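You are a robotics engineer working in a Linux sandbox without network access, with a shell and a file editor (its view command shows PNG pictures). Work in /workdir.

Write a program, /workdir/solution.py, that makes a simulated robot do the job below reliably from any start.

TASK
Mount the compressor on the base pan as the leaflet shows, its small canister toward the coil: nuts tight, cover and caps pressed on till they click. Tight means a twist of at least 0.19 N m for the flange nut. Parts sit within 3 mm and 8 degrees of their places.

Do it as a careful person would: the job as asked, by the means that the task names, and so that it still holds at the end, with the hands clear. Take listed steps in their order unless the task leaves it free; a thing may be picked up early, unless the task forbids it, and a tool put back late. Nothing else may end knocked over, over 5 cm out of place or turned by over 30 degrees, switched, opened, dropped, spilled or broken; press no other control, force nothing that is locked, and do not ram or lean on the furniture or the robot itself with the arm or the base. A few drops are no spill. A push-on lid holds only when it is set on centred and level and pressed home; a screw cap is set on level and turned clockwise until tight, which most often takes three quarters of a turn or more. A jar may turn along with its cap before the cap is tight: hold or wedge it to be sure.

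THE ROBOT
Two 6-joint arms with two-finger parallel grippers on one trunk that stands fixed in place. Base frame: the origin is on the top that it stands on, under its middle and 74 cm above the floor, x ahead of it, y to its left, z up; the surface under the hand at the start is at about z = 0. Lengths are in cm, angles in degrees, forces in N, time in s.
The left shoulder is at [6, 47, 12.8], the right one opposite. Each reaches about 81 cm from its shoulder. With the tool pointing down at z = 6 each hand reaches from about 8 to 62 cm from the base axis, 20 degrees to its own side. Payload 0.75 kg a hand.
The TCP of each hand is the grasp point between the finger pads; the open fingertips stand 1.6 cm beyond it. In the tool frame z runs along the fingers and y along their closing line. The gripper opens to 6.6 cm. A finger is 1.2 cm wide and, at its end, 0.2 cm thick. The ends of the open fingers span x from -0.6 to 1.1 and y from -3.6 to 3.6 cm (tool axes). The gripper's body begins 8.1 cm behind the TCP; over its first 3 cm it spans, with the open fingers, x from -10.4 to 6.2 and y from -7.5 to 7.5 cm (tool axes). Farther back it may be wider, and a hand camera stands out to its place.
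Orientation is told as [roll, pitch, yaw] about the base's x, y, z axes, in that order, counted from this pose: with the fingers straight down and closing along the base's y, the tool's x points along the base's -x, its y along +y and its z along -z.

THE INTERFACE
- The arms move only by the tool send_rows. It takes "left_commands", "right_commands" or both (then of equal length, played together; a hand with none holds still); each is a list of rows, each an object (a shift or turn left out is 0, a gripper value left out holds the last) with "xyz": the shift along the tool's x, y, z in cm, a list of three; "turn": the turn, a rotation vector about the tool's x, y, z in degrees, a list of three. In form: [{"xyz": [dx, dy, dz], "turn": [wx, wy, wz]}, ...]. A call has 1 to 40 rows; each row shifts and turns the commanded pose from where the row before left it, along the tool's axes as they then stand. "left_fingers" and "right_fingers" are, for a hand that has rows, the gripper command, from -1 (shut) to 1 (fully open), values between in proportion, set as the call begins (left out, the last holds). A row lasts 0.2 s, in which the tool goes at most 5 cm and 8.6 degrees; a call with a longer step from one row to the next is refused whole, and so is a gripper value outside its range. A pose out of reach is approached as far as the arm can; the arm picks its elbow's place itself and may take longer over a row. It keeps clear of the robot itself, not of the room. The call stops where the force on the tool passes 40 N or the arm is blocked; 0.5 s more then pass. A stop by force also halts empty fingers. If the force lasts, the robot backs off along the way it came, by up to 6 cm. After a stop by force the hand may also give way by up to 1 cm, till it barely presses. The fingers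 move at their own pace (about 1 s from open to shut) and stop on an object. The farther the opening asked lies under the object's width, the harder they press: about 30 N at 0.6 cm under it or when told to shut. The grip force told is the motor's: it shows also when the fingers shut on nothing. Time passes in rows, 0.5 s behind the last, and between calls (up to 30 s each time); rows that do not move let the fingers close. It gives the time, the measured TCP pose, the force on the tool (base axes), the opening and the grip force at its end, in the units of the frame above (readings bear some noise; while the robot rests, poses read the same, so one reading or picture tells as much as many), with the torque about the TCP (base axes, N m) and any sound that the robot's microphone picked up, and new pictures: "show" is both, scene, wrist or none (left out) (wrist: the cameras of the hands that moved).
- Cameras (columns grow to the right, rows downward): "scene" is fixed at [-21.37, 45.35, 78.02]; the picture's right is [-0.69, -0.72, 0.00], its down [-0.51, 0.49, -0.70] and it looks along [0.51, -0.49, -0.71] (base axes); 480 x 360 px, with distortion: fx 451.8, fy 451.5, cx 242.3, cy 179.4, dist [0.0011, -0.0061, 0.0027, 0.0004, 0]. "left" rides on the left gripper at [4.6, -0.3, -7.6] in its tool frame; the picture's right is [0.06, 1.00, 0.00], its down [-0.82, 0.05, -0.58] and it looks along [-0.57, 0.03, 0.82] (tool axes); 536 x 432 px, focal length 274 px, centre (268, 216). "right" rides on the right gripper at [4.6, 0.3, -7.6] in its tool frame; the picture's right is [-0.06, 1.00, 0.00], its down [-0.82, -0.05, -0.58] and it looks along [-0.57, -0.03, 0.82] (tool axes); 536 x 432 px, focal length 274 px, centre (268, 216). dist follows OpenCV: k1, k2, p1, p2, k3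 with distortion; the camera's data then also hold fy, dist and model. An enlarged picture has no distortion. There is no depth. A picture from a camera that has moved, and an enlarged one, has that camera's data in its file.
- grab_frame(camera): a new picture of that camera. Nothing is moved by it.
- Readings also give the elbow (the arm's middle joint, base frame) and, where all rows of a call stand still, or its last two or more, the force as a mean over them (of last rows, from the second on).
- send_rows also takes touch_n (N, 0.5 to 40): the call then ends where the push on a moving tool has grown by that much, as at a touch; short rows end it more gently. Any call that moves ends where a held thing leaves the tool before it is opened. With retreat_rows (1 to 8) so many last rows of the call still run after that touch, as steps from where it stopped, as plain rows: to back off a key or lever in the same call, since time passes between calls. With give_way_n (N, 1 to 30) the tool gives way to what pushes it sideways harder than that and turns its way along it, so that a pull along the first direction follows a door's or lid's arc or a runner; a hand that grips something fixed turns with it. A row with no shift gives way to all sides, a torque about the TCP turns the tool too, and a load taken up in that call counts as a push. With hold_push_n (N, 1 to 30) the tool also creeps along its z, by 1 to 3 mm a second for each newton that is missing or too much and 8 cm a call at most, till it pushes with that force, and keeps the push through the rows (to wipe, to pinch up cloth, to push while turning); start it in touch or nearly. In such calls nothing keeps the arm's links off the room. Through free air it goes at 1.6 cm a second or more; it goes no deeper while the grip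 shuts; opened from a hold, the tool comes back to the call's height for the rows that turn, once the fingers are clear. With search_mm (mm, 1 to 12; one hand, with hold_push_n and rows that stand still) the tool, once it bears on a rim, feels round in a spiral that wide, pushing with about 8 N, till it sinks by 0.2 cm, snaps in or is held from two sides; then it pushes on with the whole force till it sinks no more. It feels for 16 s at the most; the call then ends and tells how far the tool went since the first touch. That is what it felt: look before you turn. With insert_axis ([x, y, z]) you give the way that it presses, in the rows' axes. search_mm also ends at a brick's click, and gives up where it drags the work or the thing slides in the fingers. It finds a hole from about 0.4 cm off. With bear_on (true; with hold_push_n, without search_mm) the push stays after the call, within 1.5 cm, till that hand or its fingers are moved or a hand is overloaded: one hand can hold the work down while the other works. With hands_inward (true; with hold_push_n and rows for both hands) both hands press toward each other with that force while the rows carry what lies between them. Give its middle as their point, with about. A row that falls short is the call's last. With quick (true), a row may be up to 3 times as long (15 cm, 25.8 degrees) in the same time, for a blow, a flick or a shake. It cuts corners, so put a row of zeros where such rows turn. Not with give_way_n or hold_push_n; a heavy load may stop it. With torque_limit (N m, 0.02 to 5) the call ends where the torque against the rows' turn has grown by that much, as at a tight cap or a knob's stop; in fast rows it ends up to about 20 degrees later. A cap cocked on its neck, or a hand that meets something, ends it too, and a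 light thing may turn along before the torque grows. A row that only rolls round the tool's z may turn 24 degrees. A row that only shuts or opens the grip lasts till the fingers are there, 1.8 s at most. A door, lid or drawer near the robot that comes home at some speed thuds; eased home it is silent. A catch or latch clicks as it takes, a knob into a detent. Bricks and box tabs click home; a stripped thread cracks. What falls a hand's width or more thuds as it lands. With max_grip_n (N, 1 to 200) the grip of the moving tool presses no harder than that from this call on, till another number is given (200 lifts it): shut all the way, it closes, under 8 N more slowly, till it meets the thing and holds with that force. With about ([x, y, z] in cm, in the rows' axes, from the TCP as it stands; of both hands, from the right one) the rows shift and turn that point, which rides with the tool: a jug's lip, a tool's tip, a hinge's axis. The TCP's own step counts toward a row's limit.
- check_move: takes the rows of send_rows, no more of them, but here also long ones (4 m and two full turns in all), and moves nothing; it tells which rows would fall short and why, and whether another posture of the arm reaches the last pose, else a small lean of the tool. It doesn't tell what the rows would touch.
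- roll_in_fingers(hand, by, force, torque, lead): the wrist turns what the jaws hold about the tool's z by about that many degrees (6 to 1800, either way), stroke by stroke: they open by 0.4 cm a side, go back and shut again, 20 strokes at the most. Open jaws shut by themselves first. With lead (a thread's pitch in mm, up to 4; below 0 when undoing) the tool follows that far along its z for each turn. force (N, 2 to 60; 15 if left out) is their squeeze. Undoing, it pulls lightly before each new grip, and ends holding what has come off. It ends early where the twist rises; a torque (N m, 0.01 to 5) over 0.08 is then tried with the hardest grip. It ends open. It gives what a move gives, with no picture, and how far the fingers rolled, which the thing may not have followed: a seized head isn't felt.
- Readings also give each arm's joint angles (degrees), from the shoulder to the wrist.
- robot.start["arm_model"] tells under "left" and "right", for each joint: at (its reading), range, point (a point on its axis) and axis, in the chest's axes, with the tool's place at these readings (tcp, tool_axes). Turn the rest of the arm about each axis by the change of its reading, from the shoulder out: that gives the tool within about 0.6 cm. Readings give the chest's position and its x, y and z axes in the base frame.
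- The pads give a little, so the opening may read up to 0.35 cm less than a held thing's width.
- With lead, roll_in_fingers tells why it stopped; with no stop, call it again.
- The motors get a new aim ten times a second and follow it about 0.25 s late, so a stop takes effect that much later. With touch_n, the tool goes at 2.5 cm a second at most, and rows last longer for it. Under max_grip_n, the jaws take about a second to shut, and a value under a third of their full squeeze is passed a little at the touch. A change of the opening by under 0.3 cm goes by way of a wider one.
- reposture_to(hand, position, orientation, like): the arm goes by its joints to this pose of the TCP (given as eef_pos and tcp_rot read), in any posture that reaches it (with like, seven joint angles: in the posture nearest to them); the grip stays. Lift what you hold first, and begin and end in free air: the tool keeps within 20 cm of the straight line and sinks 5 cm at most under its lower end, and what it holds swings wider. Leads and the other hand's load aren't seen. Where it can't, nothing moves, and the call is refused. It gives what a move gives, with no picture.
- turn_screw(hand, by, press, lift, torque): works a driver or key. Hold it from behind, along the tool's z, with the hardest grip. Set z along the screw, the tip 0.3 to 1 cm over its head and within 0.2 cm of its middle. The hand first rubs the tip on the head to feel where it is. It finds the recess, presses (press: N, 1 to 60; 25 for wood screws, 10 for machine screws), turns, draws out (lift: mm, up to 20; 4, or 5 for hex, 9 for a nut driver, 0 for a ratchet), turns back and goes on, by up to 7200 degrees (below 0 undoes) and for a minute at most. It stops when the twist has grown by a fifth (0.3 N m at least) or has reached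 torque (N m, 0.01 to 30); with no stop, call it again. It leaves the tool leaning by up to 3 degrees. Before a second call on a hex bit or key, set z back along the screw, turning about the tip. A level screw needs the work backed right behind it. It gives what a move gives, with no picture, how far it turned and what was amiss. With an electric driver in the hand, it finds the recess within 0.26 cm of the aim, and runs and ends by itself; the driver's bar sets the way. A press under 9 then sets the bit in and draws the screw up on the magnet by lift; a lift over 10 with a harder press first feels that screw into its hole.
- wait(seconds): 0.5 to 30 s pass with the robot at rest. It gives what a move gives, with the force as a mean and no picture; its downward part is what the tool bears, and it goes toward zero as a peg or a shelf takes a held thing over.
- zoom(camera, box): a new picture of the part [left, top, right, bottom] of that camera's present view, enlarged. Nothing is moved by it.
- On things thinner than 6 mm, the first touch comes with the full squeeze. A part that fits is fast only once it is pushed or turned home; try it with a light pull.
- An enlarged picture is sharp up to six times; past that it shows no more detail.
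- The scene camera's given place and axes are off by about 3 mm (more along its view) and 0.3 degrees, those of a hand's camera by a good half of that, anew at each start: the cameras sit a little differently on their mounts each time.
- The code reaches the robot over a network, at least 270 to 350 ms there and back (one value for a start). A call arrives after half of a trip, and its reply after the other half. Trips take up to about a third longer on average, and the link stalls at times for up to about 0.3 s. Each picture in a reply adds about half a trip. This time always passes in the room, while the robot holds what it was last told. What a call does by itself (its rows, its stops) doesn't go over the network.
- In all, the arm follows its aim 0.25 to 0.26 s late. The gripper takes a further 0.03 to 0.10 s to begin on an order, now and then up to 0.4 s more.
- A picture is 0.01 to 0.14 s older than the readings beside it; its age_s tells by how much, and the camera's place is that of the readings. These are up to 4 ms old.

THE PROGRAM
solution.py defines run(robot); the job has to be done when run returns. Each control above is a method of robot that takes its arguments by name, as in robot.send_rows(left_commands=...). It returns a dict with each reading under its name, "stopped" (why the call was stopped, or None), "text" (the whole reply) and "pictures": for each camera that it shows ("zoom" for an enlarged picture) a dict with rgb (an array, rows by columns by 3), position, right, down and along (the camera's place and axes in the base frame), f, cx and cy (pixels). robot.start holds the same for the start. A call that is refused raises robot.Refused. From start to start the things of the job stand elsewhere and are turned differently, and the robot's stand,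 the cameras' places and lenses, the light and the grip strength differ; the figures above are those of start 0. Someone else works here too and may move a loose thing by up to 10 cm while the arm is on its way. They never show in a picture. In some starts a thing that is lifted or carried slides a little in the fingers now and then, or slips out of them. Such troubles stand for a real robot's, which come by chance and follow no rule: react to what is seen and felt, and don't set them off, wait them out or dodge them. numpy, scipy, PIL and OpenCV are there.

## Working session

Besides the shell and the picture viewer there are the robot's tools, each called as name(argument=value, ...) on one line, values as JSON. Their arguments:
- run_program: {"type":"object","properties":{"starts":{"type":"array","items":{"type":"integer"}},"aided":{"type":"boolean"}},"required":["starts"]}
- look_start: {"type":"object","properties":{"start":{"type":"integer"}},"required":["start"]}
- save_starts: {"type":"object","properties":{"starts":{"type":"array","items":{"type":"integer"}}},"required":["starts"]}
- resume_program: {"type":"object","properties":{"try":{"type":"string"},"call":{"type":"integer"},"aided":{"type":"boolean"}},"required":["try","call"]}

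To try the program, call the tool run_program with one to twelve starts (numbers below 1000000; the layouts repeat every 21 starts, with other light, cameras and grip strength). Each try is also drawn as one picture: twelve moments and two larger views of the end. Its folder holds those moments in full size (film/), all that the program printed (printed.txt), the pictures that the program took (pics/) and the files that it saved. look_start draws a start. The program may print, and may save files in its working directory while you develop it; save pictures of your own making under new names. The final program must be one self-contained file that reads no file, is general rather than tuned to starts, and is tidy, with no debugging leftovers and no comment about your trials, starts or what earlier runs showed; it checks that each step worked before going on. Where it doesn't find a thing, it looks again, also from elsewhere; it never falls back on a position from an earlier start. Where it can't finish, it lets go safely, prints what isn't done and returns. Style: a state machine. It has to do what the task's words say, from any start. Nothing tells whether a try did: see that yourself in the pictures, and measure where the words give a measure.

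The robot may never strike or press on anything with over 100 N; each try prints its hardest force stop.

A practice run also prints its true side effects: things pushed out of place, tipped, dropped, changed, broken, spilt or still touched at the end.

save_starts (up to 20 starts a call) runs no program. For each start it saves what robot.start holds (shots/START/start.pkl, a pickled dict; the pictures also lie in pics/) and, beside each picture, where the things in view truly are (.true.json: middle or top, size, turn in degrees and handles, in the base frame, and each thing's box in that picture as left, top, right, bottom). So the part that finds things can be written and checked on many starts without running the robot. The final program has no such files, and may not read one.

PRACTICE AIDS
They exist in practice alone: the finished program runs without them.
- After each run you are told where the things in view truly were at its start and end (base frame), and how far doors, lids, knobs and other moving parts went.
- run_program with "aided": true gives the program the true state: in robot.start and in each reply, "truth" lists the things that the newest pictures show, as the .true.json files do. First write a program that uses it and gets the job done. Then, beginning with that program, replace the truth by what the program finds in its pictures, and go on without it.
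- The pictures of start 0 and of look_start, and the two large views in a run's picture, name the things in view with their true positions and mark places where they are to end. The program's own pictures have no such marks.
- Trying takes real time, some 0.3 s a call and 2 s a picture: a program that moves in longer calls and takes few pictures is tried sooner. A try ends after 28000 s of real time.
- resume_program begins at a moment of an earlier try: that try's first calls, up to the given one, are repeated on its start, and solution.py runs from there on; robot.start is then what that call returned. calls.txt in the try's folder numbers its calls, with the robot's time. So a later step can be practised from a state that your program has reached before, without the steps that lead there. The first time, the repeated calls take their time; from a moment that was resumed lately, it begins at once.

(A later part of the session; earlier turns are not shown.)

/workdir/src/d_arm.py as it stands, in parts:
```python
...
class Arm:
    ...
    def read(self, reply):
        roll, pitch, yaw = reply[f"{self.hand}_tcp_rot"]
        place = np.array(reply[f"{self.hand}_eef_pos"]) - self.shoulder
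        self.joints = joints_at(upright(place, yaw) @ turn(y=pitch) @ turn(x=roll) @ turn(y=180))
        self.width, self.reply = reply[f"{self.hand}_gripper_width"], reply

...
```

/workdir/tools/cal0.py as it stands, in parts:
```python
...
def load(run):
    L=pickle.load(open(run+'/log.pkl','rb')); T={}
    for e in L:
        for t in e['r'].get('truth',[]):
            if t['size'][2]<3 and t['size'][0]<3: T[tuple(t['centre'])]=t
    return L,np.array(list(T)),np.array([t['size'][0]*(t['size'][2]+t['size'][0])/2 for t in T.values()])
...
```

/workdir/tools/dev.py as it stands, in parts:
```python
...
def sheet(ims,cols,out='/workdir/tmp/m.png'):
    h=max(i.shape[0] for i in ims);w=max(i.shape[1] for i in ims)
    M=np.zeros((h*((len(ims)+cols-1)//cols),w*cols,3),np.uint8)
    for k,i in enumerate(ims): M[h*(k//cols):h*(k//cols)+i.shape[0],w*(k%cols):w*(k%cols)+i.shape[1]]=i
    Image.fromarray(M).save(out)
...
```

run_program(starts=[3,6,9,14,17,5], aided=true)

```text
start 3: the program ran to its end; ended at 52 s after 24 calls; force stops 0; side effects: none; picture: runs/013_start3/film.png
truly, at the start (base frame, cm): compressor middle [20.4, 23.8, 6.4], turned 97.0 degrees; rubber grommet middle [44.6, -12.1, 0.8], turned -30.0 degrees; rubber grommet middle [17.1, -9.6, 0.8], turned 117.0 degrees; overload protector middle [40.1, 32.9, 0.7], turned -71.0 degrees; flange nut middle [43.1, -23.8, 0.5], turned 12.0 degrees; flange nut middle [44.4, -0.1, 0.5], turned -164.0 degrees; flange nut middle [45.0, -28.7, 0.5], turned 14.0 degrees; terminal cover middle [35.3, 24.4, 1.2], turned -175.0 degrees; red pipe cap middle [41.8, 20.0, 0.8], turned 161.0 degrees; blue pipe cap middle [20.2, 44.4, 0.8], turned 82.0 degrees; nut driver middle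 [33.0, -39.0, 9.3], turned -90.0 degrees
truly, at the end (base frame, cm): compressor middle [20.4, 23.8, 6.4], turned 97.0 degrees; rubber grommet middle [16.4, -32.5, 0.8], turned -172.0 degrees; rubber grommet middle [44.6, -12.1, 0.8], turned -30.0 degrees; rubber grommet middle [17.1, -9.6, 0.8], turned 117.0 degrees; overload protector middle [40.1, 32.9, 0.7], turned -71.0 degrees; flange nut middle [44.4, -0.1, 0.5], turned -164.0 degrees; terminal cover middle [35.3, 24.4, 1.2], turned -175.0 degrees; red pipe cap middle [41.8, 20.0, 0.8], turned 161.0 degrees; blue pipe cap middle [20.2, 44.4, 0.8], turned 82.0 degrees; nut driver middle [33.0, -39.0, 9.3], turned -90.0 degrees

start 6: the program ran to its end; ended at 55 s after 24 calls; force stops 0; side effects: none; picture: runs/013_start6/film.png
truly, at the start (base frame, cm): compressor middle [7.8, 21.1, 6.4], turned -83.0 degrees; rubber grommet middle [48.0, -13.9, 0.8], turned 43.0 degrees; rubber grommet middle [35.2, -27.2, 0.8], turned 25.0 degrees; rubber grommet middle [44.4, -21.7, 0.8], turned 128.0 degrees; overload protector middle [54.9, 21.0, 0.7], turned -128.0 degrees; flange nut middle [20.9, -25.0, 0.5], turned -93.0 degrees; flange nut middle [16.2, -26.5, 0.5], turned 38.0 degrees; flange nut middle [26.5, -46.7, 0.5], turned 10.0 degrees; terminal cover middle [30.1, 25.8, 1.2], turned 13.0 degrees; red pipe cap middle [41.9, 15.0, 0.8], turned -160.0 degrees; blue pipe cap middle [47.9, 17.2, 0.8], turned -57.0 degrees; base pan middle [31.0, -10.0, 3.9], turned -90.0 degrees; leaflet middle [66.1, -10.1, 13.3], turned -88.0 degrees; nut driver middle [33.0, -49.0, 9.3], turned -90.0 degrees
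truly, at the end (base frame, cm): compressor middle [7.8, 21.1, 6.4], turned -83.0 degrees; rubber grommet middle [48.0, -13.9, 0.8], turned 43.0 degrees; rubber grommet middle [35.2, -27.2, 0.8], turned 25.0 degrees; rubber grommet middle [44.4, -21.7, 0.8], turned 128.0 degrees; overload protector middle [54.9, 21.0, 0.7], turned -128.0 degrees; flange nut middle [20.9, -25.0, 0.5], turned -93.0 degrees; flange nut middle [16.2, -26.5, 0.5], turned 38.0 degrees; flange nut middle [26.5, -46.7, 0.5], turned 10.0 degrees; terminal cover middle [30.1, 25.8, 1.2], turned 13.0 degrees; red pipe cap middle [41.9, 15.0, 0.8], turned -160.0 degrees; blue pipe cap middle [47.9, 17.2, 0.8], turned -57.0 degrees; nut driver middle [33.0, -49.0, 9.3], turned -90.0 degrees

start 9: the program ran to its end; ended at 54 s after 24 calls; force stops 0; side effects: none; picture: runs/013_start9/film.png
truly, at the start (base frame, cm): compressor middle [8.6, 21.7, 6.4], turned 130.0 degrees; rubber grommet middle [45.1, 22.7, 0.8], turned -85.0 degrees; rubber grommet middle [29.4, -14.0, 0.8], turned 12.0 degrees; overload protector middle [30.0, 31.3, 0.7], turned 32.0 degrees; flange nut middle [12.2, -11.1, 0.5], turned 19.0 degrees; flange nut middle [37.1, -8.9, 0.5], turned -67.0 degrees; flange nut middle [15.3, -16.4, 0.5], turned -104.0 degrees; terminal cover middle [38.2, 58.8, 1.2], turned 25.0 degrees; red pipe cap middle [43.1, 35.2, 0.8], turned -32.0 degrees; blue pipe cap middle [20.5, 38.1, 0.8], turned 169.0 degrees; nut driver middle [33.0, -29.0, 9.3], turned -90.0 degrees; base pan middle [31.0, 10.0, 3.9], turned -90.0 degrees
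truly, at the end (base frame, cm): compressor middle [8.6, 21.7, 6.4], turned 130.0 degrees; rubber grommet middle [45.1, 22.7, 0.8], turned -85.0 degrees; rubber grommet middle [16.3, -31.8, 0.8], turned -61.0 degrees; rubber grommet middle [29.4, -14.0, 0.8], turned 12.0 degrees; overload protector middle [30.0, 31.3, 0.7], turned 32.0 degrees; flange nut middle [12.2, -11.1, 0.5], turned 19.0 degrees; flange nut middle [37.1, -8.9, 0.5], turned -67.0 degrees; flange nut middle [15.3, -16.4, 0.5], turned -104.0 degrees; terminal cover middle [38.2, 58.8, 1.2], turned 25.0 degrees; red pipe cap middle [43.1, 35.2, 0.8], turned -32.0 degrees; blue pipe cap middle [20.5, 38.1, 0.8], turned 169.0 degrees; nut driver middle [33.0, -29.0, 9.3], turned -90.0 degrees

start 14: the program ran to its end; ended at 55 s after 24 calls; force stops 0; side effects: none; picture: runs/013_start14/film.png
truly, at the start (base frame, cm): compressor middle [9.8, 21.0, 6.4], turned -91.0 degrees; rubber grommet middle [20.4, -26.2, 0.8], turned -25.0 degrees; rubber grommet middle [5.7, -21.9, 0.8], turned -53.0 degrees; rubber grommet middle [-3.0, -14.7, 0.8], turned 147.0 degrees; overload protector middle [21.1, 29.6, 0.7], turned -106.0 degrees; flange nut middle [35.6, 3.2, 0.5], turned 177.0 degrees; flange nut middle [36.7, -14.8, 0.5], turned 61.0 degrees; flange nut middle [27.3, -23.1, 0.5], turned -159.0 degrees; terminal cover middle [22.4, 13.0, 1.2], turned 117.0 degrees; red pipe cap middle [38.5, 20.6, 0.8], turned 135.0 degrees; blue pipe cap middle [19.3, 25.4, 0.8], turned -19.0 degrees; base pan middle [21.0, -5.0, 3.9], turned -90.0 degrees; leaflet middle [51.3, -4.9, 13.3], turned -90.0 degrees; nut driver middle [23.1, -44.0, 9.3], turned -79.0 degrees
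truly, at the end (base frame, cm): compressor middle [9.8, 21.0, 6.4], turned -91.0 degrees; rubber grommet middle [20.4, -26.2, 0.8], turned -25.0 degrees; rubber grommet middle [5.7, -21.9, 0.8], turned -53.0 degrees; rubber grommet middle [-3.0, -14.7, 0.8], turned 147.0 degrees; overload protector middle [21.1, 29.6, 0.7], turned -106.0 degrees; flange nut middle [35.6, 3.2, 0.5], turned 177.0 degrees; flange nut middle [36.7, -14.8, 0.5], turned 61.0 degrees; flange nut middle [27.3, -23.1, 0.5], turned -159.0 degrees; terminal cover middle [22.4, 13.0, 1.2], turned 117.0 degrees; red pipe cap middle [38.5, 20.6, 0.8], turned 135.0 degrees; blue pipe cap middle [19.3, 25.4, 0.8], turned -19.0 degrees; nut driver middle [23.1, -44.0, 9.3], turned -79.0 degrees

start 17: the program ran to its end; ended at 51 s after 24 calls; force stops 0; side effects: none; picture: runs/013_start17/film.png
truly, at the start (base frame, cm): compressor middle [24.0, 24.8, 6.4], turned -61.0 degrees; rubber grommet middle [46.0, -6.4, 0.8], turned 8.0 degrees; rubber grommet middle [42.0, -19.4, 0.8], turned -174.0 degrees; rubber grommet middle [34.6, -17.4, 0.8], turned -68.0 degrees; overload protector middle [47.7, 20.9, 0.7], turned 168.0 degrees; flange nut middle [13.6, -2.8, 0.5], turned 13.0 degrees; flange nut middle [13.3, -7.8, 0.5], turned 104.0 degrees; flange nut middle [12.8, -32.0, 0.5], turned -91.0 degrees; terminal cover middle [44.9, 33.5, 1.2], turned -140.0 degrees; red pipe cap middle [38.3, 42.4, 0.8], turned 150.0 degrees; blue pipe cap middle [21.4, 45.6, 0.8], turned 161.0 degrees; nut driver middle [33.0, -39.0, 9.3], turned -90.0 degrees
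truly, at the end (base frame, cm): compressor middle [24.0, 24.8, 6.4], turned -61.0 degrees; rubber grommet middle [46.0, -6.4, 0.8], turned 8.0 degrees; rubber grommet middle [42.0, -19.4, 0.8], turned -174.0 degrees; rubber grommet middle [34.6, -17.4, 0.8], turned -68.0 degrees; overload protector middle [47.7, 20.9, 0.7], turned 168.0 degrees; flange nut middle [13.6, -2.8, 0.5], turned 13.0 degrees; flange nut middle [13.3, -7.8, 0.5], turned 104.0 degrees; flange nut middle [12.8, -32.0, 0.5], turned -91.0 degrees; terminal cover middle [44.9, 33.5, 1.2], turned -140.0 degrees; red pipe cap middle [38.3, 42.4, 0.8], turned 150.0 degrees; blue pipe cap middle [21.4, 45.6, 0.8], turned 161.0 degrees; nut driver middle [33.0, -39.0, 9.3], turned -90.0 degrees

start 5: the program ran to its end; ended at 54 s after 24 calls; force stops 0; side effects: none; picture: runs/013_start5/film.png
truly, at the start (base frame, cm): compressor middle [29.2, 26.5, 6.4], turned -90.0 degrees; rubber grommet middle [22.2, -42.5, 0.8], turned -48.0 degrees; rubber grommet middle [30.2, -25.1, 0.8], turned 85.0 degrees; rubber grommet middle [44.5, -22.3, 0.8], turned -36.0 degrees; overload protector middle [42.2, 22.4, 0.7], turned -171.0 degrees; flange nut middle [25.0, -24.2, 1.3], turned -133.0 degrees; flange nut middle [14.1, -29.1, 0.5], turned -79.0 degrees; flange nut middle [20.2, -17.3, 0.5], turned 81.0 degrees; terminal cover middle [31.1, 43.7, 1.2], turned -72.0 degrees; red pipe cap middle [7.6, 13.9, 0.8], turned -14.0 degrees; blue pipe cap middle [4.4, 20.9, 0.8], turned 117.0 degrees; base pan middle [31.0, 0.0, 3.9], turned -90.0 degrees; leaflet middle [58.2, 8.8, 13.3], turned -101.0 degrees; nut driver middle [33.0, -39.0, 9.3], turned -90.0 degrees
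truly, at the end (base frame, cm): compressor middle [29.2, 26.5, 6.4], turned -90.0 degrees; rubber grommet middle [22.2, -42.5, 0.8], turned -48.0 degrees; rubber grommet middle [30.2, -25.1, 0.8], turned 85.0 degrees; rubber grommet middle [44.5, -22.3, 0.8], turned -36.0 degrees; overload protector middle [42.2, 22.4, 0.7], turned -171.0 degrees; flange nut middle [25.0, -24.2, 1.3], turned -133.0 degrees; flange nut middle [14.1, -29.1, 0.5], turned -79.0 degrees; flange nut middle [20.2, -17.3, 0.5], turned 81.0 degrees; terminal cover middle [31.1, 43.7, 1.2], turned -72.0 degrees; red pipe cap middle [7.6, 13.9, 0.8], turned -14.0 degrees; blue pipe cap middle [4.4, 20.9, 0.8], turned 117.0 degrees; nut driver middle [33.0, -39.0, 9.3], turned -90.0 degrees
```

```bash
cd /workdir && cat > tmp/t.py <<'EOF'
exec(open('/workdir/tools/dims.py').read())
ims=[]
for s in (14,17):
    ims+=[cv2.resize(e['r']['pictures'][e['h']]['rgb'],None,fx=.74,fy=.74,interpolation=cv2.INTER_AREA) for e in pickle.load(open(f'runs/013_start{s}/log.pkl','rb'))]
sheet(ims,5)
EOF
python3 tmp/t.py
```

```text
(no output)
```

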